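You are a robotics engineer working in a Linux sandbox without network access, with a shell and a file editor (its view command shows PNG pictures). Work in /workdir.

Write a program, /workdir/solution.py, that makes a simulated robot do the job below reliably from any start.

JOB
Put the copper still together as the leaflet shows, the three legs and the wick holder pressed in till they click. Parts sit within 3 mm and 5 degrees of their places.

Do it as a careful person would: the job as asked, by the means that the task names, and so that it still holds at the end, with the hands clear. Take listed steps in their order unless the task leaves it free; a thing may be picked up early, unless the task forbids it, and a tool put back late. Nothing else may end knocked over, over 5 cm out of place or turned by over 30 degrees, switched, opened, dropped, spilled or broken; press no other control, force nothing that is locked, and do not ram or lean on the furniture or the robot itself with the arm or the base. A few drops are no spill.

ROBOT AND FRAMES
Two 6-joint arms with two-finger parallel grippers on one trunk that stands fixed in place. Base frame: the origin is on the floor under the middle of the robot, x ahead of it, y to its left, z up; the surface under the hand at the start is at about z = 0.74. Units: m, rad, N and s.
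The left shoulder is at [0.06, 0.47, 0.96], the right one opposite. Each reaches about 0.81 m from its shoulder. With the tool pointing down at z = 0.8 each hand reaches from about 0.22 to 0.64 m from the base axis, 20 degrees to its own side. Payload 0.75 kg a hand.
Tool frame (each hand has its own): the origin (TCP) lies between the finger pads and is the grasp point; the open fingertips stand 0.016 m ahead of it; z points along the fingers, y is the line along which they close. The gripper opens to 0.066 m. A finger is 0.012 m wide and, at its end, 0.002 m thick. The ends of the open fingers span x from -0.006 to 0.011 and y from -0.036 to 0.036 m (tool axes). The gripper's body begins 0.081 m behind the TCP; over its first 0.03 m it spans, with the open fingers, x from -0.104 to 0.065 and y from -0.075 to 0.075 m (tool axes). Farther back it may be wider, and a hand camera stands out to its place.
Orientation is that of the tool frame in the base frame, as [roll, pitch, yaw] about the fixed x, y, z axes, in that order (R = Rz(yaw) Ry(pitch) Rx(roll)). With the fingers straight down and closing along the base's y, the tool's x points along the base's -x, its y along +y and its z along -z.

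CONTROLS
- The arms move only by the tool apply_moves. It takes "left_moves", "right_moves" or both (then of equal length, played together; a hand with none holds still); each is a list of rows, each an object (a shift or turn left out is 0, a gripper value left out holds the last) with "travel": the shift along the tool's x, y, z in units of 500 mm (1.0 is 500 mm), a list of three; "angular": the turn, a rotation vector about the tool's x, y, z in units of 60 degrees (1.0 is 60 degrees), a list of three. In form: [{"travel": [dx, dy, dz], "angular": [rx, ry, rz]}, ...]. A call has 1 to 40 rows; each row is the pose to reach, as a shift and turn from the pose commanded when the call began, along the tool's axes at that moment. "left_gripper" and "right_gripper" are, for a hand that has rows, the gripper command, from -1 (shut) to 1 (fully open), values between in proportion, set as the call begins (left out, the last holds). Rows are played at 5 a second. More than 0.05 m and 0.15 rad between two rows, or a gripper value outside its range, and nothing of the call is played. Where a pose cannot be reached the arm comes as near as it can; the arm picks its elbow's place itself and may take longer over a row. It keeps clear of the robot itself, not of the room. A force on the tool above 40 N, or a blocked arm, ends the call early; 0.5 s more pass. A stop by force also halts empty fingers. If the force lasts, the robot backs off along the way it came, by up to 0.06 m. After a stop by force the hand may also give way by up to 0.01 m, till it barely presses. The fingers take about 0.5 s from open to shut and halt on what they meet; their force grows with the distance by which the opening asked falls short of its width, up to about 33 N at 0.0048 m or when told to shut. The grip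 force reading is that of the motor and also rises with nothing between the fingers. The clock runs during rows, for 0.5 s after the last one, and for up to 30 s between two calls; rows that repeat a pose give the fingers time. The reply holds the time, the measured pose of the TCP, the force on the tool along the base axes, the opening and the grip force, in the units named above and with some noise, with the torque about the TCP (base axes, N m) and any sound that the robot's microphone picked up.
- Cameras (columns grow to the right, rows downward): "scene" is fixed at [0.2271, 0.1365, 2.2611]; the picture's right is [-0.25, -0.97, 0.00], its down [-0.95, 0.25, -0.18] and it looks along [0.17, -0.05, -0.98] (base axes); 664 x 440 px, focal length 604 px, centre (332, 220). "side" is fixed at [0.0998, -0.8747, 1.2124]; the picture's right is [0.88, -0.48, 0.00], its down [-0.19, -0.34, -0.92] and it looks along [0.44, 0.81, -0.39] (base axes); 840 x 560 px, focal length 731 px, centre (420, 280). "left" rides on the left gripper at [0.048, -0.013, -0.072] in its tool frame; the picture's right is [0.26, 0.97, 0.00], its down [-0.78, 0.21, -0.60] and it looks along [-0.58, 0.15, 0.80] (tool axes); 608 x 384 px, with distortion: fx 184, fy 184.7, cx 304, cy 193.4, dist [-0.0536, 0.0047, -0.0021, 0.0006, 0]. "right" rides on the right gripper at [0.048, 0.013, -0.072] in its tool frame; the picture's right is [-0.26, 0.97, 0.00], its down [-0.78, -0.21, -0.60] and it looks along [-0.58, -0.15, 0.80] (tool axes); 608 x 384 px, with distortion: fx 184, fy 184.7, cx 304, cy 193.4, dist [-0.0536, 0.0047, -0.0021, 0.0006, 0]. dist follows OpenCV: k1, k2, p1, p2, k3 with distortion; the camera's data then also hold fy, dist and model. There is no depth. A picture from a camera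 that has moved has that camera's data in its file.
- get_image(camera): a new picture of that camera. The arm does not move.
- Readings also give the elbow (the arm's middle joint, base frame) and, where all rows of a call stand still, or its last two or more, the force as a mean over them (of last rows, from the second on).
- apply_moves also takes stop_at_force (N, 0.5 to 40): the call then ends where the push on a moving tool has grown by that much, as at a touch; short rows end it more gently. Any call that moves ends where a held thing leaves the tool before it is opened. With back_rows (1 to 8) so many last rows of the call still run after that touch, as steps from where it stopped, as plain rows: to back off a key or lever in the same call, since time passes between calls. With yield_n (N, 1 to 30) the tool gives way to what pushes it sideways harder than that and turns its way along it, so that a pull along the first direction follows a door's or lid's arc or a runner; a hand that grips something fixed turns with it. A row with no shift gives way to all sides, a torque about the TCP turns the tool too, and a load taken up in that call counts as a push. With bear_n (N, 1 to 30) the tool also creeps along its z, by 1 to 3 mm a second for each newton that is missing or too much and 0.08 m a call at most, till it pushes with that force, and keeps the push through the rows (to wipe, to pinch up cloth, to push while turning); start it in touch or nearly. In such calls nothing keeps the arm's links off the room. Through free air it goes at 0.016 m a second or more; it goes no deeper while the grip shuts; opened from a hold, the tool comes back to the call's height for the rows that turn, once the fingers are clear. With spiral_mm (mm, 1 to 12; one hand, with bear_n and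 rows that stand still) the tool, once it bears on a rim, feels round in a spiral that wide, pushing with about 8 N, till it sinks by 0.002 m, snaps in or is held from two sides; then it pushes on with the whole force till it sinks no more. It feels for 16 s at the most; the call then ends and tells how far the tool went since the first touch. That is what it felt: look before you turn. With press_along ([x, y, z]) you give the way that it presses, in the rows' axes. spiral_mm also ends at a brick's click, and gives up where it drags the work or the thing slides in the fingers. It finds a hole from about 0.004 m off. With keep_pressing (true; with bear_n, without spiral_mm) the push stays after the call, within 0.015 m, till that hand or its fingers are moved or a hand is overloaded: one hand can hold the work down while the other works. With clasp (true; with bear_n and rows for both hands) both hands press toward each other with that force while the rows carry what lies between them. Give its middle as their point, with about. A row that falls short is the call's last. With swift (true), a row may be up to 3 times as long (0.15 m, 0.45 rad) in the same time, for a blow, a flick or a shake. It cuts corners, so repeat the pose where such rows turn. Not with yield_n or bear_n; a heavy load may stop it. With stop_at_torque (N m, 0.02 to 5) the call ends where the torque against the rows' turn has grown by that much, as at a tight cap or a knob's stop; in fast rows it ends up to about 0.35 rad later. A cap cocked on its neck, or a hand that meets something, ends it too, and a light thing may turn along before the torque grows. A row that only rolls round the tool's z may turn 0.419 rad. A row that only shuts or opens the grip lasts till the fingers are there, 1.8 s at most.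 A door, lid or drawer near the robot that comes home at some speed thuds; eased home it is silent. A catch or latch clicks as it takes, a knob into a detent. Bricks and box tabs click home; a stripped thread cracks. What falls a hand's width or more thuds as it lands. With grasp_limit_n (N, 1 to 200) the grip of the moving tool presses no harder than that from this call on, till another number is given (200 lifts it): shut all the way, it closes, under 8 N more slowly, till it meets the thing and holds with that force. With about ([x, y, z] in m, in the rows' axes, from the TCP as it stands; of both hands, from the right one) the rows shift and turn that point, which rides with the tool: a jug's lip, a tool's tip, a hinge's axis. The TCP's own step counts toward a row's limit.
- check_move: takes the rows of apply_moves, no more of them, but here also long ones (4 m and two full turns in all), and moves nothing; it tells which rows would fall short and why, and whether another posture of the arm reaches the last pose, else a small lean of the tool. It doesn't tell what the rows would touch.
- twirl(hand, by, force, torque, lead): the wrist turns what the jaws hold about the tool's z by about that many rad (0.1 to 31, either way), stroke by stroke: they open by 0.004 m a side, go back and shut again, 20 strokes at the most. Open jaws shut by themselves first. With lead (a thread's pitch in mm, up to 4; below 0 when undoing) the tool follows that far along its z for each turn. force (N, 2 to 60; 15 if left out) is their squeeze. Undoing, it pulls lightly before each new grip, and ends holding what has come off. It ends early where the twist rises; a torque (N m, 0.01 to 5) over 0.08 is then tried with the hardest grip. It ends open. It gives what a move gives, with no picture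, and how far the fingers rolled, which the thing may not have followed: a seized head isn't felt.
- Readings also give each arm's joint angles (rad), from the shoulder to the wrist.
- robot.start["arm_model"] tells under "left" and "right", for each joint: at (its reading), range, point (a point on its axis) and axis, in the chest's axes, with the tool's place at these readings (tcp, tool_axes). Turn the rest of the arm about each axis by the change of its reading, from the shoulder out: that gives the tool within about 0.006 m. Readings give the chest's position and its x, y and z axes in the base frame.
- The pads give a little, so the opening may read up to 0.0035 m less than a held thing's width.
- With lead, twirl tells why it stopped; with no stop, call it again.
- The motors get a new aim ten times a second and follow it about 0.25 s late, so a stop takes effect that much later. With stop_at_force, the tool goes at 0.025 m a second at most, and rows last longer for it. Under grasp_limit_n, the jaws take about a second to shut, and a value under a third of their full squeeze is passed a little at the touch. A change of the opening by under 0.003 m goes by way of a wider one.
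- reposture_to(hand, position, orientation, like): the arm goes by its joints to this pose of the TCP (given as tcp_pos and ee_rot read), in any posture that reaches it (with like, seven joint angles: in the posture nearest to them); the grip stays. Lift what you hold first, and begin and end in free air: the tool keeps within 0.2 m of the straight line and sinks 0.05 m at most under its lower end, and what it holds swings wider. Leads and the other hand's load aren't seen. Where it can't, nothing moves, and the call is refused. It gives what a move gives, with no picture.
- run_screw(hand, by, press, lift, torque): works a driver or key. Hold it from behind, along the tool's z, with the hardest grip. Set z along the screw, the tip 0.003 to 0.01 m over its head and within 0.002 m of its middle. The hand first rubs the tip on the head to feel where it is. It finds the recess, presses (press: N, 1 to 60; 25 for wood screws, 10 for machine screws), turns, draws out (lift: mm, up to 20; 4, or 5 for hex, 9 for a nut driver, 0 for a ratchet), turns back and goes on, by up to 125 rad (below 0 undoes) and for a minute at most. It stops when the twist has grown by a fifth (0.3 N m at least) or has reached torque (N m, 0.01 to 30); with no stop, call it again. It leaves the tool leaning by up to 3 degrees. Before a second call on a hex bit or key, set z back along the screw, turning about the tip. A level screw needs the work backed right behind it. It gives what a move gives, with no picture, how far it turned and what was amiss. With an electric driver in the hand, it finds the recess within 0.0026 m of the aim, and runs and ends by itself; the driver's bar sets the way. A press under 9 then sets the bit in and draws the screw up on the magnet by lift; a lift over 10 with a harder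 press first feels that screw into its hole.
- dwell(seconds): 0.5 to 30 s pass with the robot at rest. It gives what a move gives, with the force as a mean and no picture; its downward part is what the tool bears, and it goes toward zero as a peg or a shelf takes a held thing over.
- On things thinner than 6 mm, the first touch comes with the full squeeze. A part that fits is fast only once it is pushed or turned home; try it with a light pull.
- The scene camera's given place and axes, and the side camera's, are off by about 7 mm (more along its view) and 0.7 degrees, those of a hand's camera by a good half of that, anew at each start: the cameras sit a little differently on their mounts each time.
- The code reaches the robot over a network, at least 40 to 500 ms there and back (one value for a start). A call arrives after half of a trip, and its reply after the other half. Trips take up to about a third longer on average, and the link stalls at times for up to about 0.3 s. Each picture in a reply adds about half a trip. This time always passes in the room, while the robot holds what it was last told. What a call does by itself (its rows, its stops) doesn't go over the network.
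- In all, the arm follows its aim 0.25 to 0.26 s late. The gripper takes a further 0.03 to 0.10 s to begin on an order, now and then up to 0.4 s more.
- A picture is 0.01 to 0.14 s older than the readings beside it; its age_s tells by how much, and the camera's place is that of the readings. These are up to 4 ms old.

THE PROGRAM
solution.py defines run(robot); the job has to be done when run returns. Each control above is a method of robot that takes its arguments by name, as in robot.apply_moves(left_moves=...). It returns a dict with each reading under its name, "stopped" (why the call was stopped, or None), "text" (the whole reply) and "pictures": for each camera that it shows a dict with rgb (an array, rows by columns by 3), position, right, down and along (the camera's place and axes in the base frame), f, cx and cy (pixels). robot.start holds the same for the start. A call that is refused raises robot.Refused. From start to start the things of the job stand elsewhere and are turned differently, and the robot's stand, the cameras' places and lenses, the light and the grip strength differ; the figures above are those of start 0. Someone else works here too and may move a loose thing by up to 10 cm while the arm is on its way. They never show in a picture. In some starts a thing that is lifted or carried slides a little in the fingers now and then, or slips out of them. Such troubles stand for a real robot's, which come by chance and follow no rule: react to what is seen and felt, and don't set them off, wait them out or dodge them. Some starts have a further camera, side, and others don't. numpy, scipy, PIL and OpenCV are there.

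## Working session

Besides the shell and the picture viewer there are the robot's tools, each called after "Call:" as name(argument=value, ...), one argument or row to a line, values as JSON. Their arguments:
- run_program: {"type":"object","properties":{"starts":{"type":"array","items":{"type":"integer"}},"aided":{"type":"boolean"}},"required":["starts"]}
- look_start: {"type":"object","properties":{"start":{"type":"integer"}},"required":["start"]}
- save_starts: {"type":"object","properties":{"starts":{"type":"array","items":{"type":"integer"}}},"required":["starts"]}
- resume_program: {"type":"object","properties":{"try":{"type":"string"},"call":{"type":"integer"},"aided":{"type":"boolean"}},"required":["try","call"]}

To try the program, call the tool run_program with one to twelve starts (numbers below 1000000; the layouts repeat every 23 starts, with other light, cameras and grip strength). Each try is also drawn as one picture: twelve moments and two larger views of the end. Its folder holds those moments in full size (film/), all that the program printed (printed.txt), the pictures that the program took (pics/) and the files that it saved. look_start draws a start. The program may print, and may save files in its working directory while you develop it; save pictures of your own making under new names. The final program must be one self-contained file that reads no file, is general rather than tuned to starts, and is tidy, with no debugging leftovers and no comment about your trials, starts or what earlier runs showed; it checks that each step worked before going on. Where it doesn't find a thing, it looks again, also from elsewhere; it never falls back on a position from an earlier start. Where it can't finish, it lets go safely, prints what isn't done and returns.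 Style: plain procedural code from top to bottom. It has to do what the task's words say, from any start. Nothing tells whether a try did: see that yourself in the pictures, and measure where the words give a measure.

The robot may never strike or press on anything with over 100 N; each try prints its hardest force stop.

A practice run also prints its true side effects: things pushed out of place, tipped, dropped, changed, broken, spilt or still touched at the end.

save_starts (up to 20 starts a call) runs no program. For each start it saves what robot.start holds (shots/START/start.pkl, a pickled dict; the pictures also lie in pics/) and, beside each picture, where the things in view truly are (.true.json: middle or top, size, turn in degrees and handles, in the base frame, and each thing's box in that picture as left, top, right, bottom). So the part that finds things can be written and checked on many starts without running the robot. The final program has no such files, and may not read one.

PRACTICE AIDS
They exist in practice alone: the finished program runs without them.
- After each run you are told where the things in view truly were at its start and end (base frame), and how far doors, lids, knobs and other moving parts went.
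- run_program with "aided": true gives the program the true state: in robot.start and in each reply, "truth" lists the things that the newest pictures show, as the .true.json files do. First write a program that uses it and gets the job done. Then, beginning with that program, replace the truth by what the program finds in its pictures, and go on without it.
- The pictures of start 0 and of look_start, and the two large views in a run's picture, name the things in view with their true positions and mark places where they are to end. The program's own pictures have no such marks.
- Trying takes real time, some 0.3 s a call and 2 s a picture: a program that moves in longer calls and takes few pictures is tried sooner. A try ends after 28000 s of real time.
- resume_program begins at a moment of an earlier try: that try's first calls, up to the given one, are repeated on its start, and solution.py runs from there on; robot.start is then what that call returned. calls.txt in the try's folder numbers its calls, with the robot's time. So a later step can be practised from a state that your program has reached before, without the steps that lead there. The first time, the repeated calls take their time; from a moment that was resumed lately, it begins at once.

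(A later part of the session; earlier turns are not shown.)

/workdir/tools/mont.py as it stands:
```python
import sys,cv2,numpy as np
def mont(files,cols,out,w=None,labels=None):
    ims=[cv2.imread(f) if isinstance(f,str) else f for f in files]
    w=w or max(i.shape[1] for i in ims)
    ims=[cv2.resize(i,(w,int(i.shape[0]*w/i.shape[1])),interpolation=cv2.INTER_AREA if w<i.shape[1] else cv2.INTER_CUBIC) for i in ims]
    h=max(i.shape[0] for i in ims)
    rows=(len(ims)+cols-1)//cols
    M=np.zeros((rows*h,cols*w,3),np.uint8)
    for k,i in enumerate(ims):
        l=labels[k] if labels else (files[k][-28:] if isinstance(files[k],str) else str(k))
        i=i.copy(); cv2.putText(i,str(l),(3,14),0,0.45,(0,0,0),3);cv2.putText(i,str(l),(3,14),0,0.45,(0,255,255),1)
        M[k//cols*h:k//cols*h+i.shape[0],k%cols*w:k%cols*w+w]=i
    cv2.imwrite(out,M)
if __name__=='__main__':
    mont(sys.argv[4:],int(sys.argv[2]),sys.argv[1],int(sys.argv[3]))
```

```bash
cd /workdir; cat src/f_plan.py; cat src/b_shapes.py
```

```text
# ---------------------------------------------------------------- room to move

CELL, CORNER, MARGINS = 0.002, np.array([-0.14, -0.9]), np.float32([2, 6, 10, 18, 34]) * np.float32(MM)
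# The very tips are left off, so that they may come down on the table.
FINGER_SKIN = np.minimum(np.vstack([skin(FINGERS[1][:1], 0.006), skin(FINGERS[1][1:2], 0.012)]), [1, 1, 0.0143])
GRIPPER_SKIN, LIMB_SKIN, TRUNK_SKIN = skin(GRIPPER + HOUSING, 0.016), skin(LIMB, 0.03), skin(TRUNK, 0.004)
LEVERS = np.array([0.5, 0.5, 0.4, 0.15, 0.2, 0.1])
HOME = {'left': np.array([-0.5, -0.6, 2.05, 0, 1.4, 0]), 'right': np.array([0.5, -0.6, 2.05, 0, 1.4, 0])}


def hand_skin(opening, load=None):
    """Points on the gripper, and on what it holds, in the tool's frame."""
    finger = FINGER_SKIN + Y * opening / 2
    carried = [apply(POSE[load], skin(SOLIDS[load], 0.008))] if load else []
    return np.vstack([finger, finger * [1, -1, 1], GRIPPER_SKIN, *carried])


def arm_skin(hand, q, points):
    fore = POSE[hand + ' root'] @ links(q)[1]
    return np.concatenate([apply(tool_at(hand, q), points), apply(fore, LIMB_SKIN)], -2)


def cells(P):
    i, j = np.moveaxis(((P[..., :2] - CORNER) / CELL).astype(int), -1, 0)
    return np.clip(i, 0, 599), np.clip(j, 0, 899)


def heights(without=(), arm=None, postures=(), opening=0.066):
    """Maps of how high everything stands, each widened by one of the margins. An arm may count too, in some postures."""
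    top, disc = np.full((600, 900), TABLE, np.float32), cv2.getStructuringElement(cv2.MORPH_ELLIPSE, (5, 5))
    for q in postures:
        upper = POSE[arm + ' root'] @ links(q)[0] @ frame(R=swing(Z, unit(UPPER_ARM)))
        P = np.vstack([arm_skin(arm, q, hand_skin(opening, None if held(arm) in without else held(arm))), apply(upper, LIMB_SKIN)])
        np.maximum.at(top, cells(P), np.float32(P[:, 2] + 0.01))
    top = cv2.dilate(top, np.ones((15, 15)))
    standing = [name for name in things() if name not in without and PARENT[name] not in HANDS]
    P = np.vstack([TRUNK_SKIN] + [apply(world(name), SKIN[name]) for name in standing])
    np.maximum.at(top, cells(P), np.float32(P[:, 2]))
    maps = [cv2.dilate(top, np.ones((3, 3)))]
    for growth in np.diff(MARGINS):
        maps.append(cv2.dilate(maps[-1], disc, iterations=round(growth / 2 / CELL)))
    return cv2.merge(maps)


def clearance(maps, hand, q, points):
    """For each posture, how far the arm stays above or beside all that is in the maps."""
    gaps = [np.zeros(0)]
    for k in range(0, len(q), 50):
        P = arm_skin(hand, q[k:k + 50], points)
        room = np.minimum(np.float32(P[..., 2:]) - maps[cells(P)], MARGINS)
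        gaps.append(np.maximum.reduce(list(np.moveaxis(room, -1, 0))).min(1))
    return np.concatenate(gaps)


def strain(q):
    """How awkward postures are: twisted, stretched or near a limit."""
    tight = np.maximum(0, 1 - np.minimum(q - LOWEST, HIGHEST - q) / [0.3, 0.1, 0.4, 0.5, 0.3, 0.4])
    return np.where(allowed(q), (q[..., 3] / 1.6) ** 2 + (q[..., 5] / 2.2) ** 2 + 2 * np.sum(tight ** 2, -1), np.inf)


def stride(hand, q):
    """The length of each step between postures, with turns counted at 0.3 m."""
    T = tool_at(hand, q)
    turn = np.arccos(np.clip((np.sum(T[1:, :3, :3] * T[:-1, :3, :3], (1, 2)) - 1) / 2, -1, 1))
    return np.maximum(np.linalg.norm(np.diff(T[:, :3, 3], axis=0), axis=1), 0.3 * turn)


def raised(hand, q, rise):
    """A posture that much higher up, drawn in where the arm doesn't reach straight above."""
    T = frame(Z * rise) @ tool_at(hand, q)
    drawn_in = q - np.eye(6)[1] * rise / np.linalg.norm((T - SHOULDER[hand])[:2, 3])
    return next((up for up in (reach(hand, T), drawn_in, (q + drawn_in) / 2) if allowed(up)), q)


def within_bench():
    """A map of how far places lie inside the outline of the trays and the base, where the table is sure to be."""
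    floors = np.vstack([apply(world(floor), SKIN[floor]) for floor in FLOORS if floor in POSE])
    between = cv2.fillConvexPoly(np.zeros((600, 900), np.uint8), cv2.convexHull(np.int32(cells(floors)[::-1]).T.copy()), 1)
    return (cv2.distanceTransform(between, cv2.DIST_L2, 5) - cv2.distanceTransform(1 - between, cv2.DIST_L2, 5)) * CELL


def steps_along(corners):
    """Postures at short steps along a way with these corners, and the leg that each is on."""
    leg, u = spread(np.ceil(np.abs(np.diff(corners, axis=0)) @ LEVERS / 0.02 + 1e-6).astype(int))
    return corners[leg] + u[:, None] * np.diff(corners, axis=0)[leg], leg


def low_way(hand, goal, maps, points, needed):
    """The corners of a way that carries a part low over the bench and round other things rather than over them.
    It is the cheapest one through a lattice of places along, beside and above the straight line."""
    name, start = held(hand), JOINTS[hand]
    load = POSE[name] @ frame(MIDDLE[name])
    a, b = apply(tool_at(hand, np.array([start, goal])), load[:3, 3])
    last = 1 + int(max(np.linalg.norm((b - a)[:2]), 0.2 * np.abs(goal - start)[3:].max()) / 0.03)
    nodes = np.vstack([[0, 0, 0], [last, 0, (b - a)[2] / 0.025], np.mgrid[:last + 1, -5:6, -5:14].reshape(3, -1).T])
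    u = nodes[:, :1] / last
    T = tool_at(hand, start + u * (goal - start)) @ load
    T[:, :3, 3] = a + u * (b - a) * [1, 1, 0] + 0.03 * nodes[:, 1:2] * unit(cross(Z, b - a)) + 0.025 * nodes[:, 2:] * Z
    q = reach(hand, T @ inv(load))
    q[:, 3:] = np.clip(q[:, 3:], LOWEST[3:] + 0.01, HIGHEST[3:] - 0.01)
    keep = 2 + np.flatnonzero(allowed(q[2:]) & (T[2:, 2, 3] > TABLE + 0.03) & (T[2:, 2, 3] < max(a[2], b[2]) + 0.15))
    gap = clearance(maps, hand, q[keep], points)
    keep, gap = (x[gap > np.minimum(needed(q[keep]), 0.018) - 0.001] for x in (keep, gap))
    q, nodes, gap = np.vstack([start, goal, q[keep]]), nodes[[0, 1, *keep]], np.r_[0.02, 0.02, gap]
    P = apply(tool_at(hand, q), load[:3, 3])
    cost = (1 + 30 * (P[:, 2] - TABLE - SIZE[name] / 2) + 4 * (maps[cells(P)][:, -1] > TABLE + 0.03)
            + 10 * np.clip(0.4 - within_bench()[cells(P)] / 0.1, 0, 1) + 250 * (MARGINS[-1] - gap))
    i, j = KDTree(nodes).query_pairs(1.8, output_type='ndarray').T
    i, j = (k[np.abs(q[i] - q[j]).max(1) < 0.5] for k in (i, j))
    weights = (np.linalg.norm((q[i] - q[j]) * LEVERS, axis=1) + 1e-4) * (cost[i] + cost[j])
    for _ in range(12):
        onward, way = dijkstra(csr_matrix((weights, (i, j)), (len(q),) * 2), False, 1, True)[1], [0]
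        while onward[way[-1]] >= 0:
            way.append(onward[way[-1]])
        if way[-1] != 1:
            return []
        postures, leg = steps_along(q[way])
        tight = leg[clearance(maps, hand, postures, points) < np.minimum(needed(postures), 0.018) - 0.001]
        if len(tight) == 0:
            break
        for k in np.unique(tight):
            weights[(i == min(way[k:k + 2])) & (j == max(way[k:k + 2]))] *= 20
    return [q[way]]


def plain_ways(hand, goal):
    """The corners of ways that rise, swing over and come down, the shortest first."""
    ways = []
    for first in (0, 0.04, 0.09, 0.16, 0.25):
        for last in (0, 0.04, 0.09, 0.16, 0.25):
            a, b = raised(hand, JOINTS[hand], first), raised(hand, goal, last)
            drawn_in = np.r_[(a + b)[:1] / 2, HOME[hand][1:3], (a + b)[3:] / 2]
            for via in ([], [raised(hand, (a + b) / 2, 0.08)], [drawn_in], [np.r_[a[:1], drawn_in[1:]], np.r_[b[:1], drawn_in[1:]]]):
                ways.append(np.array([JOINTS[hand], a, *via, b, goal]))
    return sorted(ways, key=lambda corners: np.sum(np.abs(np.diff(corners, axis=0)) @ LEVERS))


def find_way(hand, goal):
    """Postures along a free way to a goal, spaced by the room there is; None if there is no such way."""
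    maps = heights((), other(hand), [JOINTS[other(hand)]])
    start, points = JOINTS[hand], hand_skin(OPENING[hand], held(hand))
    if not np.isfinite(goal).all():
        return None
    cramped = min(0.002, clearance(heights(), hand, start[None], points)[0])
    ends = np.maximum(clearance(maps, hand, np.array([start, goal]), points), [cramped, 0.002])

    def needed(q):
        apart = tool_at(hand, q)[:, None, :3, 3] - tool_at(hand, np.array([start, goal]))[:, :3, 3]
        return np.min(ends + 0.25 * np.linalg.norm(apart, axis=2), 1)

    low, best = low_way(hand, goal, maps, points, needed) if held(hand) else [], (0.45, None)
    for k, corners in enumerate(low + plain_ways(hand, goal)):
        q = np.vstack([start, steps_along(corners)[0], goal])
        gap, need = clearance(maps, hand, q, points), needed(q)
        room = np.min(np.where(gap >= need - 0.001, 1, (gap + 0.006) / np.clip(need + 0.006, 0.006, 0.04)))
        if room > best[0]:
            best = room, (q, gap)
        if room > (0.55 if k < len(low) else 0.99):
            break
    if best[1] is None:
        return None
    q, gap = best[1]
    rows = np.r_[0, np.cumsum(stride(hand, q) / np.clip(np.minimum(gap[1:], gap[:-1]) + 0.004, 0.012, 0.036) + 1e-6)]
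    at_rows = rows[-1] * (1 - (1 - np.linspace(0, 1, int(rows[-1] * 1.15) + 3)[1:]) ** 1.15)
    return np.stack([np.interp(at_rows, rows, column) for column in q.T], 1)


# ---------------------------------------------------------------- where to look from

def lookouts(hand, point, fars, downs, maps):
    """Postures that show a point clear of the fingers: joints, camera places, how good each is."""
    far, down, bearing, roll = (a.ravel() for a in np.meshgrid(fars, np.radians(downs), np.arange(24) * 15 * DEG, [-0.7, 0, 0.7]))
    T = frame(point) @ about(2, bearing) @ about(1, np.pi - down) @ about(2, roll)
    T[:, :3, 3] -= far[:, None] * T[:, :3, 2]
    q = reach(hand, T @ inv(frame(POSE[hand + ' eye'][:3, 3], rot(-16 * DEG * Y))))
    q, eyes = q[allowed(q)], T[allowed(q), :3, 3]
    gap = clearance(maps, hand, q, hand_skin(0.066, held(hand)))
    merit = 60 * gap - strain(q) - 0.3 * np.abs(q - JOINTS[hand]).max(1)
    return q[gap > 0.017], eyes[gap > 0.017], merit[gap > 0.017]


def visible(bodies, points, eyes):
    """The share of some points that each eye sees."""
    return np.mean([cast(bodies, p, unit(eyes - p))[0] > np.linalg.norm(eyes - p, axis=1) for p in points], 0)


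# ---------------------------------------------------------------- how to hold a part

PINCH = np.array([3.0, 0, 9]) * MM
LEANS = np.r_[0, np.outer([10, 18, 25, 32, 40, 47, 55, 65, 78, 90, 105, 120, 135, 150, 165], [1, -1]).ravel(), 180]
FAR_LEANS = np.outer([40, 44, 48, 52, 56, 60], [1, -1]).ravel()
BACK_LEANS = np.outer([120, 124, 128, 132, 136, 140, 150, 165], [1, -1]).ravel()


def grips_at(site, width, turns=(0,), leans=LEANS, cost=0.0, short=0.0):
    """Tool poses that pinch a part across the z axis of a site, or that much short of it, each with the part's width
    there and a cost."""
    poses = [site @ about(2, turn * DEG) @ about(1, np.pi - lean * DEG) @ frame(-PINCH - short * MM * Z) for turn in turns for lean in leans]
    return [(T, width * MM, cost + 2 * (T[2, 2] + 1)) for T in poses]


def ring_grips(leans, **more):
    return sum((grips_at(at(yaw=a) @ at(43.5, 0, 4), 21, (90, -90), leans, **more) for a in (0, 20, 40, 60, 80, 100)), [])


def pipe_grips(x, z, slope, **more):
    return grips_at(at(x, 0, z) @ about(1, (90 + slope) * DEG), 11.4, range(0, 360, 15), np.outer([50, 70, 90, 110, 130], [1, -1]).ravel(), **more)


def clear_of(name, grip):
    """Whether the fingers, opened a little, and the gripper's body stay off the part they are to hold."""
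    P = apply(grip[0], hand_skin(min(0.066, grip[1] + 0.005)))
    P = P[np.linalg.norm(P - MIDDLE[name], axis=1) < SIZE[name] + 0.01]
    return all(distance(solid, apply(inv(solid['place']), P)).min() > 0.0005 for solid in SOLIDS[name] if solid['hides'])


GRIPS = {'burner': grips_at(at(z=19), 48) + grips_at(at(z=24), 48, leans=FAR_LEANS, cost=1, short=4)
         + grips_at(at(z=38), 22, leans=FAR_LEANS, cost=2, short=1),
         'wick holder': grips_at(at(z=14.5), 23.6) + grips_at(at(z=26.5), 6.8, cost=6)
         + grips_at(at(z=4), 12, leans=BACK_LEANS, cost=9, short=4),
         'burner with wick': grips_at(at(z=19), 48) + grips_at(at(z=24), 48, leans=FAR_LEANS, cost=1, short=4)
         + grips_at(at(z=44.5), 23.6, cost=2),
         **{leg: grips_at(at(z=66), 16) + grips_at(at(z=62), 16, leans=LEANS[9:], cost=0.5, short=3) for leg in LEGS},
         'ring': ring_grips(LEANS[:13]) + ring_grips([0], cost=1, short=3.7) + ring_grips([12, -12], cost=1.5, short=4.9),
         'pot': grips_at(at(z=63), 56.8),
         'grid': grips_at(at(z=23), 14) + grips_at(at(z=1), 50, leans=LEANS[13:], cost=3),
         'column': grips_at(at(z=33), 56.8),
         'onion head': grips_at(at(z=50), 19) + grips_at(at(z=48), 19, leans=LEANS[13:], cost=1, short=3)
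         + grips_at(at(z=3), 50.8, leans=BACK_LEANS, cost=3, short=3),
         'bottle': grips_at(at(z=29), 36) + grips_at(at(z=57), 17.6, cost=0.3),
         'funnel': grips_at(at(z=34), 38) + grips_at(at(z=28.5), 38, leans=BACK_LEANS, cost=1, short=3)
         + grips_at(at(z=4), 8.6, leans=BACK_LEANS, cost=2),
         'bracket': grips_at(at(0, 52, 21), 21.8, (0, 180)) + grips_at(at(0, 52, 21), 21.8, (90, -90), cost=0.3)
         + grips_at(at(0, 52, 24), 30.8, (45, 135, 225, 315), FAR_LEANS, cost=3)
         + grips_at(at(0, 52, 5), 21.8, (90, -90), BACK_LEANS, cost=2)
         + sum((grips_at(at(yaw=a) @ at(0, 32.9, 7.6), 6.2, (0, 180), LEANS[:13], cost=12) for a in (-65, -40, 40, 65)), [])
         + sum((grips_at(at(yaw=a) @ at(0, 32.9, 0), 6.2, (0, 180), BACK_LEANS, cost=12) for a in (-90, -65, 65, 90)), []),
         'cooling pot': grips_at(at(z=65), 57.4),
         'coil': grips_at(at(z=82), 19) + grips_at(at(z=35), 50, cost=3),
         'pipe': pipe_grips(-8, 47.6, 9.6) + pipe_grips(-42, 49.9, -3.6, cost=1) + pipe_grips(22, 42.5, 9.6, cost=1)
         + pipe_grips(-8, 47.6, 9.6, cost=1, short=3),
         'thermometer': grips_at(at(z=21), 30) + grips_at(at(z=18.5), 30, leans=LEANS[11:], cost=0.3)
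         + grips_at(at(z=14.5), 30, leans=BACK_LEANS, cost=1, short=3)}
GRIPS = {name: [np.array(column) for column in zip(*[grip for grip in grips if clear_of(name, grip)])] for name, grips in GRIPS.items()}


def likenesses(name):
    """The turns about its own z that leave a part as it is."""
    count = 36 if name in ROUND else 3 if name == 'ring' else 1
    return about(2, np.arange(count) * 2 * np.pi / count)


def way_out(T):
    """The way up from a grip that keeps a part between the fingers."""
    return unit(Z - T[..., 2:3, 1] * T[..., :3, 1])


def way_up(name):
    """The way to lift a part: straight up, or at a slant if it would take a loose neighbour along."""
    near = [part for part in PARTS if PARENT.get(part, 'lost') is None and np.linalg.norm(centre(part) - centre(name)) < 0.15]

    def room(way):
        P = np.vstack([apply(frame(way * rise) @ world(name), SKIN[name]) for rise in np.arange(1, 7) * 0.008])
        return min([distance(solid, apply(inv(world(part) @ solid['place']), P)).min()
                    for part in near for solid in SOLIDS[part] if solid['hides']], default=1)
< truncated lines 268-358 >
...st, last, maps, far_from):
    """Plans to put a part by where a new grip takes it to its seat, or at least does better."""
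    for pose in resting_poses(name, maps, far_from):
        here = {hand: grip_table(hand, name, pose, maps, wanted=np.isfinite(np.maximum(first[hand][0], last[hand])))[0] for hand in HANDS}
        merit, plan = best_plan(name, first, {hand: here[hand] - GRIPS[name][2] / 2 for hand in HANDS}, pose)
        onward = max((here[hand] + last[hand]).max() for hand in HANDS)
        hope = -30 - 10 * angle(pose[:3, 2], Z) - 30 * np.linalg.norm(pose[:2, 3] - [0.36, 0])
        yield merit + max(onward, hope) - 3 - 3 * (name in TOTTERING and pose[2, 2] > 0.99), plan


def plans_by_hand(name, first, last, maps, place):
    """Plans to hold a part out for the other hand, which takes it at another place and from another side."""
    poses, widths, _ = GRIPS[name]
    tips, bodies = (np.linalg.norm(P - P[:, None], axis=2) for P in (apply(poses, PINCH), apply(poses, -0.12 * Z)))
    apart = 300 * np.minimum(tips, 0.06) + 100 * np.minimum(bodies, 0.22)
    tilts = [EYE] if world(name)[2, 2] > -0.5 else about(0, np.radians([-90, 90]))
    for hand in HANDS:
        taker = other(hand)
        for turn in [about(2, yaw) @ tilt for yaw in np.arange(12) * 30 * DEG for tilt in tilts]:
            pose = frame(place) @ turn @ frame(-MIDDLE[name])
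            here, grips = grip_table(hand, name, pose, maps, wanted=np.isfinite(first[hand][0]))
            giving = first[hand][0] + here
            taking = grip_table(taker, name, pose, maps, wanted=np.isfinite(last[taker]))[0] + last[taker]
            promise = giving + np.max(taking + apart, 1)
            for k in [k for k in np.argsort(-promise)[:4] if np.isfinite(promise[k])]:
                held_out = heights([name], hand, [reach(hand, pose @ grips[k])], widths[k])
                onward = grip_table(taker, name, pose, held_out, wanted=np.isfinite(taking))[0] + last[taker]
                plan = dict(hand=hand, grip=first[hand][1][k], width=widths[k], halfway=pose @ grips[k] @ inv(first[hand][1][k]))
                yield giving[k] + onward.max() - 6, dict(plan, held_out=True)


def plan_carry(name, far_from=()):
    """How to take a part to its seat, or else halfway: to a pose from which a new grip does better, or far from
    some points. Gives the hand, its pose in the part's frame, the width there and that halfway pose, or None."""
    maps, held_out = heights([name]), PARENT[name] in HANDS
    first, last = grip_tables(name, maps)
    best = best_plan(name, first, last, None) if len(far_from) == 0 else (-np.inf, None)
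    if best[0] < (-40 if held_out else -9) and any(np.isfinite(first[hand][0]).any() for hand in HANDS):
        for choice in plans_by_table(name, first, last, maps, far_from):
            best = best_of(best, choice)
            if best[0] > -8:
                break
        for place in MEETING_PLACES if name in HANDED and not held_out and len(far_from) == 0 else ():
            if best[0] < -15 - 10 * (place is not MEETING_PLACES[0]):
                best = best_of(best, *plans_by_hand(name, first, last, maps, place))
            if best[0] < -35:
                best = best_of(best, *plans_by_hand(name, first, detours(name, last, maps), maps, place))
    trace('plan', name, best[1] and best[1]['hand'], best[0], best[1] and best[1]['halfway'] is not None and best[1]['halfway'][:3, 2:].T.ravel() * 100)
    return best[1] if np.isfinite(best[0]) else None


def in_the_way(name):
    """The fewest loose parts without which the hands would get at a part and at its seat."""
    def free(gone):
        first, last = grip_tables(name, heights([name, *gone]))
        return max(first[hand][0].max() for hand in HANDS) + max(last[hand].max() for hand in HANDS) > -np.inf

    gone = [part for part in PARTS if part != name and PARENT.get(part, 'lost') is None]
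    if not free(gone):
        return []
    for part in sorted(gone, key=lambda part: (part not in HOLDERS, -np.linalg.norm(centre(part) - centre(name)))):
        if free(set(gone) - {part}):
            gone.remove(part)
    return gone


# ---------------------------------------------------------------- the leaflet's steps: what each part sits on, where, how deep

STEPS = {'burner': ('base', at(*POT_AXIS, 16.8), 5.4), 'wick holder': ('burner', at(z=30), 8),
         **{leg: ('base', at(*POT_AXIS + hole, 11), 11.2) for leg, hole in zip(LEGS, LEG_HOLES)},
         'ring': ('base', at(*POT_AXIS, 89.2), 9), 'pot': ('ring', at(z=-2.7), 7.7), 'grid': ('pot', at(z=54.4), 15.6),
         'column': ('pot', at(z=60), 10), 'onion head': ('column', at(z=35.4), 10.6),
         'bottle': ('base', at(*COOLER_AXIS, 17), 5.2), 'funnel': ('bottle', at(z=46.5), 13.5),
         'bracket': ('base', at(*COOLER_AXIS, 140.6), 33.4), 'cooling pot': ('bracket', at(z=-36.3), 43.9),
         'coil': ('cooling pot', at(z=14.4), 63.6), 'pipe': ('coil', at(-72.5, 0, 78.5), 9.5),
         'thermometer': ('pipe', at(-72.5, 0, 56.1), 13.7)}
HANDED, MEETING_PLACES = ('grid', 'funnel', 'bracket', 'pipe'), ((0.35, 0, 0.95), (0.3, 0, 1.07))
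CLICKING = {'wick holder': 0.005, **dict.fromkeys(LEGS, 0.003)}  # and from how high they are pressed in
TOTTERING = ('wick holder', 'funnel', 'cooling pot', 'thermometer', *LEGS)
FEET = {name: np.zeros((1, 3)) for name in PARTS}
FEET.update(ring=np.c_[LEG_HOLES, np.zeros(3)] * MM, bracket=np.array([[0, 52, 0], [0, 26, 0]]) * MM,
            pipe=np.array([[-72.5, 0, 27.7], [72.5, 0, 0]]) * MM)


def squared(T, within=4):
    """A pose set upright if it is so within some degrees."""
    return T if angle(T[:3, 2], Z) > within * DEG else frame(T[:3, 3], swing(T[:3, 2], Z) @ T[:3, :3])


def nominal(name):
    """Where a part would be if no joint below it had any play."""
    return world('base') if name == 'base' else nominal(STEPS[name][0]) @ STEPS[name][1]


def seat(name):
    """Where a part belongs, on its support as that stands now. A loose part sits a little toward its nominal place,
    so that the play doesn't add up. The pipe spans from the onion head to the coil."""
    support, place, _ = STEPS[name]
    if name == 'pipe':
        head, coil = apply(world('onion head'), Z * 0.053), apply(world('coil'), Z * 0.088)
        return frame((head + coil) / 2 - Z * 0.0234) @ about(2, heading(coil - head))
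    T = squared(world(support) @ place, 90)
    pull = (nominal(name) - T)[:3, 3] * [1, 1, 0] * (name not in CLICKING)
    return frame(pull / max(1, np.linalg.norm(pull) / 0.0008)) @ T


# ---------------------------------------------------------------- the kit, in mm

def square(x, y, half, zs, stuff):
    return block((x - half, x + half), (y - half, y + half), zs, stuff)


def finger(side):
    """One finger in the tool's frame with the grip shut; its inner face slopes away from the tip."""
    def face(x, z, off=0.0):
        return x, side * (0.2 + 0.093 * (16 - z) + off), z

    tip = [face(8.8, 16), face(-1.4, 16)]
    back = [face(8.8, 16, 1), (18.5, side * 20.1, -30)]
    root = [(x, side * y, z) for x, z in ((20, -40), (25, -44), (27.5, -50), (26.5, -57), (20, -85), (-22, -85), (-24, -55))
            for y in (6, 26)]
    return [hull(tip + back + [face(-1.4, 16, 1), face(19.5, -38), face(-24.3, -50), (19.5, side * 23, -38),
                               (-24.3, side * 26, -50), face(-24, -60), face(20, -60)], DARK, drawn=False),
            hull(root, DARK, drawn=False),
            mark([face(19.5, -38), *tip, face(-24.3, -50)], -side * Y),
            mark([face(10.7, -42), face(2.6, -2.1), face(-15.2, -53)], -side * Y), mark(back, X)]


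POT_AXIS, COOLER_AXIS, BASE_TOP = np.array([-65.0, -4.0]), np.array([80.0, -4.0]), 22.2
LEG_HOLES = 44 * level(np.radians([90, 210, 330]))[:, :2]
LEGS = ('first leg', 'second leg', 'third leg')
LEG = [lathe([(0, 0, STEEL), (4.5, 0), (5.5, 1), (5.5, 12.2, GREEN), (8, 12.2), (8, 78), (3.9, 78, STEEL), (3.9, 85.5),
              (2.5, 87), (0, 87)])]
SOLIDS = {
    'base': [block((-135, 135), (-66, 66), (0, BASE_TOP), WALNUT), mouth(*POT_AXIS, BASE_TOP, 24.5),
             mouth(*COOLER_AXIS, BASE_TOP, 18.6), *[mouth(*POT_AXIS + hole, BASE_TOP, 5.9) for hole in LEG_HOLES],
             square(80, 48, 7.9, (BASE_TOP, 141.3), BRASS), square(80, 48, 4.9, (141.3, 174), BRASS),
             mark([(x, y, BASE_TOP) for x, y in ((-18, -59.2), (52, -59.2), (52, -44.7), (-18, -44.7), (-18, -59.2))])],
    'left tray': [block((-125, 125), (-160, 160), (0, 8), PINE), block((-108, 108), (108, 141.6), (8, 21.8), PINE),
                  mouth(38.2, 125, 21.8, 6.4), mouth(86, 125, 21.8, 3.4),
                  *[block((-111, -1), (y - 2.8, y + 2.8), (8, 16.5), PINE) for y in (-115, -65)]],
    'right tray': [block((-125, 125), (-160, 160), (0, 8), PINE), square(-71.8, 130, 13.8, (8, 49), PINE),
                   square(73.2, 130, 13.8, (8, 21.6), PINE), square(88.1, 50, 21.9, (8, 19.7), PINE),
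                   square(80.1, -60, 17.9, (8, 23.9), PINE)],
    'leaflet': [hull([(x, y + k, z) for x in (-214, 214) for y, z in ((0, 3), (153, 260)) for k in (0, 3)], PAPER),
                block((-212, 212), (4, 193), (0, 3), PAPER),
                hull([(x, y, z) for x in (-130, 130) for y, z in ((8, 0), (135, 210), (170, 0))], PAPER, drawn=False)],
    'burner': [lathe([(0, 0, STEEL), (23, 0), (24, 1), (24, 26), (22, 28.4, STEEL), (11, 32.2), (11, 38), (6.3, 38),
                      (6.3, 26), (0, 26)])],
    'wick holder': [lathe([(0, 0, BRASS), (5, 0), (6, 1), (6, 8.2), (11.8, 8.2), (11.8, 17), (4, 17), (4, 20),
                           (3.4, 20, WHITE), (3.4, 27), (2.4, 28), (0, 28)])],
    'burner with wick': [lathe([(0, 0, STEEL), (23, 0), (24, 1), (24, 26), (22, 28.4, STEEL), (11, 32.2), (11, 38.2, BRASS),
                                (11.8, 38.2), (11.8, 47), (4, 47), (4, 50), (3.4, 50, WHITE), (3.4, 57), (2.4, 58), (0, 58)])],
    **{leg: LEG for leg in LEGS},
    'ring': [lathe([(33, 0, GREEN), (54, 0), (54, 5), (33, 5)]), *[mouth(*hole, 5, 4.5) for hole in LEG_HOLES]],
    'pot': [lathe([(0, 0, COPPER), (30.9, 0), (30.9, 4.3), (39.1, 11), (41.5, 20), (41.7, 29), (40.5, 37), (37, 45),
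                   (29.3, 53.5), (28.4, 54, BRASS), (28.4, 70), (26, 70), (26, 55, COPPER), (38, 29), (30, 5), (0, 5)])],
    'grid': [lathe([(0, 0, STEEL), (25, 0), (25, 1.7), (3.3, 1.7), (3.3, 14.8), (7, 14.8), (7, 25), (6, 26), (0, 26)])],
    'column': [lathe([(23, 0, BRASS), (24.8, 0), (25.6, 0.8), (25.6, 9.5, COPPER), (28.4, 9.5), (28.4, 46), (26.5, 46),
                      (26.5, 11.5, BRASS), (23, 9.5)])],
    'onion head': [lathe([(0, 0, BRASS), (24.6, 0), (25.4, 0.8), (25.4, 10.4, COPPER), (29, 10.5), (30.5, 14), (30.9, 20),
                          (28.9, 26), (23.6, 32), (12.9, 37.5), (9.5, 42.1, BRASS), (9.5, 53), (7.2, 53),
                          (5.1, 51.5), (5.1, 40), (0, 40)])],
    'bottle': [lathe([(0, 0, BROWN), (17, 0), (18, 1), (18, 36), (17.2, 41.5), (8.8, 48.8), (8.8, 60), (6, 60), (6, 45),
                      (0, 45)])],
    'funnel': [lathe([(0, 0, WHITE), (4.3, 0), (4.3, 13.8), (8.4, 14), (19, 27.2), (19, 36), (16.7, 36), (16.7, 28.2),
                      (0, 15)])],
    'bracket': [lathe([(29.8, 0, GREEN), (36, 0), (36, 7.6), (29.8, 7.6)]), square(0, 52, 10.9, (0, 30), GREEN),
                block((-7, 7), (33, 43), (0, 7.6), GREEN, drawn=False),
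                mark([(5.2 * a, 52 + 5.2 * b, 30) for a, b in ((1, 1), (1, -1), (-1, -1), (-1, 1), (1, 1))])],
    'cooling pot': [lathe([(0, 0, COPPER), (3.5, 0), (3.5, 9.8), (25.5, 9.8), (28.7, 11.8), (28.7, 44.3, BRASS), (33, 44.3),
                           (33, 47.5), (28.7, 47.5, COPPER), (28.7, 78), (27.5, 78), (27.5, 11.8), (0, 11.8)])],
    'coil': [lathe([(21, 0.4, COPPER), (22, 0.4), (24, 1.4), (25, 3.4), (25, 49.5), (24, 51.5), (22, 52.5), (20, 51.5),
                    (19, 49.5), (19, 3)], plain=23),
             lathe([(0, 68, COPPER), (4, 68, BRASS), (9.5, 72.1), (9.5, 88), (7.2, 88), (5.2, 86.5), (5.2, 74), (0, 74)])],
    'pipe': [lathe([(0, 27.7, BRASS), (4.5, 27.7), (4.5, 37.4), (8.1, 37.4), (8.1, 39.6), (7.3, 39.6, COPPER), (7.3, 69.8),
                    (4.1, 69.8), (4.1, 58), (0, 58)], at(-72.5)),
             lathe([(0, 0, BRASS), (4.5, 0), (4.5, 9.7), (8.1, 9.7), (8.1, 12), (6.2, 12, COPPER), (6.2, 19), (5.7, 21),
                    (5.7, 29.7), (0, 29.7)], at(72.5)),
             tube((-68.5, 0, 48.2), (-27, 0, 50.8), 5.7, COPPER), tube((-27, 0, 50.8), (68, 0, 34.7), 5.7, COPPER),
             tube((68, 0, 34.7), (72.5, 0, 29.7), 5.7, COPPER)],
    'thermometer': [lathe([(0, 0, STEEL), (2.5, 0), (2.5, 13.9), (15, 13.9), (15, 23, WHITE), (0, 23)])],
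}
FURNITURE, FLOORS = ('leaflet', 'left tray', 'right tray'), ('left tray', 'right tray', 'base')
PARTS = [name for name in SOLIDS if name not in ('base', 'burner with wick', *FURNITURE)]
ROUND = [name for name in PARTS if name not in ('ring', 'bracket', 'pipe')]
SKIN = {name: skin(solids, 0.003 if name in PARTS else 0.004) for name, solids in SOLIDS.items()}
MIDDLE = {name: Z * (P[:, 2].min() + P[:, 2].max()) / 2 for name, P in SKIN.items()}
MIDDLE['base'] = Z * BASE_TOP * MM
SIZE = {name: np.linalg.norm(P - MIDDLE[name], axis=1).max() for name, P in SKIN.items()}

HOLDERS = {'ring': [('left tray', at(-56, -90, 16.5, yaw)) for yaw in range(0, 120, 15)], 'pipe': [('right tray', at(0.7, 130, 11.7))],
           **{leg: [('left tray', at(x, 125, 9.6))] for leg, x in zip(LEGS, (-5, -47, -89))}}
SWATCHES = {COPPER: '78310d a24f1a 7f2b06 5c1b05 ac470d aa5e2a 6e3415 ab6c41 4c0d02 cf996e 2e0601',
            BRASS: '6c3e0f 5f2904 925c0d 804306 9e7220 7f5729 491602 bd9847 bc9f6f f2ebc1 2d1304 2a0801',
            GREEN: '568564 71936f 37371f 827b5e 373017 6c5c37 433415 546143 9eaf9c 2b3e29 292f1c',
            STEEL: 'f8f8f3 cdc5b7 bba882 ae956a c9b99d 988d7a b28f5a 7d6e57 97703d 8b8e89 636052 605139',
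            WHITE: 'fdfefb f2ece0 d0c5ad b4a283 87816d 937c5d a8a99c 4f4939 70583c 575548',
            BROWN: '351209 421d11 6a2f1d 2a120b 56351e 4f2a11 3a2114 6a3a29 3d1909 37271a 644436',
            WALNUT: 'b3793a 955c26 ce9352 6c3d17 ac8052 7d532b b58f6a c2a78e e9e1d8 48210a',
            PINE: 'e0c797 ad9a6b fcf6ca a58957 c6b998 fdfdea 745d34 b68c4e 735227 75613e 5d3815 ffffff ffffff ffffff',
            PAPER: 'a1957d cbb7a0 c8c2af b39d7e 776b58 8a7557 7c5e3e 4e402c 46301c 5a2e15'}

FINGERS = {side: finger(side) for side in (1, -1)}
GRIPPER = [block((-28, 28), (-72, 72), (-112, -81), DARK, drawn=False), block((-25, 26), (-60, 60), (-81, -68.5), DARK, drawn=False),
           block((-104, -28), (-28, 28), (-140, -81), DARK, drawn=False), block((-36, 36), (-36, 36), (-215, -112), DARK, drawn=False)]
HOUSING = [block((25, 66), (-36, 36), (-112, -62), DARK)]
LIMB = [block((-35, 35), (-35, 35), (0, 300), DARK, drawn=False)]
TRUNK = [block((60, 168), (-620, 620), (830, 835), DARK), *[lathe([(0, 990, DARK), (80, 990), (0, 1000)], at(60, y)) for y in (470, -470)]]
```

```bash
cd /workdir; export OPENBLAS_NUM_THREADS=1; cat tools/v.py; cat tools/core.py; python3 tools/v.py 028_start135 123 124
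```

```text
# v.py RUN[:name[:size_mm]] pics...  (a-b ranges; negative = before fit)
from core import *
a=sys.argv[1].split(':');R=readlog(a[0]);ims=[];lab=[]
ids=[j for x in sys.argv[2:] for j in (range(int(x.split('-')[0]),int(x.split('-')[1])+1) if '-' in x[1:] else [int(x)])]
for i in ids:
    v=atpic(R,abs(i),i>0);lab.append(f"{i} {v['eye'][0]}")
    ims.append(drawn(v) if len(a)<2 else drawn(v,scale=400,box=(centre(a[1]),float(a[2] if len(a)>2 else 130)*MM)))
mont(ims,(3 if len(ims)>4 else 2) if len(a)<2 else 4,'v/a.png',608 if len(a)<2 else 400,lab)
import sys,pickle,json,glob,time,os
sys.path[:0]=['/workdir/tools']
import ctypes;_c=ctypes.CDLL(None);_c.mallopt(-3,1<<25);_c.mallopt(-1,1<<28)
from geo import pics,load
from mont import mont
for f in sorted(glob.glob('/workdir/src/[a-h]_*.py')): exec(compile(open(f).read(),f,'exec'))
np.set_printoptions(precision=2,suppress=True,linewidth=170)
from scipy.spatial.transform import Rotation
FULL={'still base':'base','spirit burner':'burner','pot ring':'ring','copper pot':'pot','herb grid':'grid','herb column':'column','onion head':'onion head','catch bottle':'bottle','porcelain funnel':'funnel','cooler bracket':'bracket','cooling pot':'cooling pot','cooling coil':'coil','swan neck pipe':'pipe','thermometer':'thermometer','wick holder':'wick holder','stand leg':'first leg'}
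def true_pose(t):
    n=FULL[t['name']];T=frame(t['centre'],rot(Z*np.radians(t['yaw'])))
    return T@frame([0,-0.0135 if n=='bracket' else 0,-t['size'][2]/2])
def drawn(view,names=None,scale=1,gamma=0.8,bodies=None,box=None):
    v=posed(view);B=bodies or scenery(v);names=[n for n in (names or things()) if n in B and (n not in SOLIDS or in_sight(v,B,n))]
    im=(255*(v['rgb'][...,::-1]/255)**gamma).astype(np.uint8);o=np.zeros(2)
    if box is not None:
        c,size=box;u=project(v,c);r=max(12,size/2/np.linalg.norm(c-v['T'][:3,3])*v['f'][0]/max(0.5,unit(c-v['T'][:3,3])@v['T'][:3,2]));n=scale;s=n/(2*r);f=-1 if v['T'][2,1]>0 else 1
        M=np.array([[s*f,0,n/2-s*f*u[0]],[0,s*f,n/2-s*f*u[1]]]);sz=(n,n)
    else: M=np.array([[scale,0,(scale-1)/2],[0,scale,(scale-1)/2]],float);sz=tuple((v['size']*scale).astype(int))
    im=cv2.warpAffine(im,M,sz,flags=cv2.INTER_CUBIC)
    if names:
        for u in edges_in(v,B,names,3)[1]@M[:,:2].T+M[:,2]: cv2.circle(im,(int(u[0]*16),int(u[1]*16)),14,(255,60,0),-1,cv2.LINE_AA,4)
    return im
MOUNT={'left':frame([.0483,-.0128,-.0727],rot([-.5437,-.4187,1.2642])),'right':frame([.0482,.0129,-.0724],rot([-.4481,-.5824,1.7593]))}
def boot(r):
    POSE.clear();PARENT.clear();SLOT.clear();COV[:]=0
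    for h in HANDS:
        enter(h+' root',SHOULDER[h],(5,2,1.5),(0.3,0.6,0.1));enter(h+' joints',np.zeros(6),(12,8,8),(1.8,1.5,2.2),h+' root')
        enter(h+' flange',EYE,1,0.4,h+' joints');enter(h,EYE,0.35,0.08,h+' flange');enter(h+' eye',MOUNT[h],(3,3,4.5),0.3,h)
    setr(r)
def setr(r):
    for h in HANDS:
        JOINTS[h]=joints_for(inv(SHOULDER[h])@frame(r[h+'_tcp_pos'],Rotation.from_euler('xyz',r[h+'_ee_rot']).as_matrix()));OPENING[h]=r[h+'_opening']
def logview(p):
    setr(p['r'])
    if p['cam'] in HANDS: JOINTS[p['cam']]=joints_for(inv(SHOULDER[p['cam']])@camera_pose(p)@inv(MOUNT[p['cam']]))
    return make_view(p['cam'],p)
def sd(name,rel=None,point=None):
    B=basis(name)-basis(rel);c=centre(name) if point is None and name in SOLIDS else (world(name)[:3,3] if point is None else point)
    B=adjoint(frame(-c))@B;return np.sqrt(np.diag(B@COV@B.T))*([1000]*3+[57.3]*3)
def short(d): return ' '.join(f"{k[:7]}:{v:.2f}" for k,v in d.items())
def trace(*a): print(*a)
def rundir(r): return sorted(glob.glob(f'/workdir/runs/{r}' if '_' in r else f'/workdir/runs/*_start{r}'))[-1]
def readlog(r):
    d=rundir(r);L=[]
    with open(d+'/log.pkl','rb') as f:
        while 1:
            try: L.append(pickle.load(f))
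            except Exception: break
    V={l[2]['id']:l for l in L if l[0]=='view'};F={l[2]:l for l in L if l[0]=='fit'}
    return dict(dir=d,L=L,V=V,F=F)
PLAIN=[t['burner'] for t in (SOLIDS,SKIN,MIDDLE,SIZE,GRIPS)]
def restore(st):
    for k in ('POSE','PARENT','SLOT','JOINTS','OPENING','AIM','BIAS','MISSES'): globals()[k].clear();globals()[k].update(st.get(k,{}))
    for t,o in zip((SOLIDS,SKIN,MIDDLE,SIZE,GRIPS),PLAIN): t['burner']=t['burner with wick'] if 'wick holder' in st.get('DONE',()) and 'wick holder' not in POSE else o
    n=len(st['COV']);COV[:]=0;COV[:n,:n]=st['COV']
def getview(R,i): return dict(R['V'][i][2],rgb=np.ascontiguousarray(cv2.imread(f"{R['dir']}/v{i:03d}.png")[...,::-1]))
def atpic(R,i,after=True):
    restore(R['V'][i][3]);k=[j for j in R['F'] if i<=j<=i+1]
    if after and k: POSE.clear();POSE.update(R['F'][min(k)][3]);PARENT.update(R['F'][min(k)][4])
    return getview(R,i)
def atstep(r,name,k=0):
    R=readlog(r);l=[l for l in R['L'] if l[0]=='step' and l[2]==name][k];restore(l[3]);DONE.clear();DONE.update(l[3].get('DONE',()));return R,l
```

```bash
cd /workdir; export OPENBLAS_NUM_THREADS=1; python3 tools/v.py 028_start135:ring:170 107 111 112 113 114 123 124 125 126 189 190 195
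```

```text
(no output)
```

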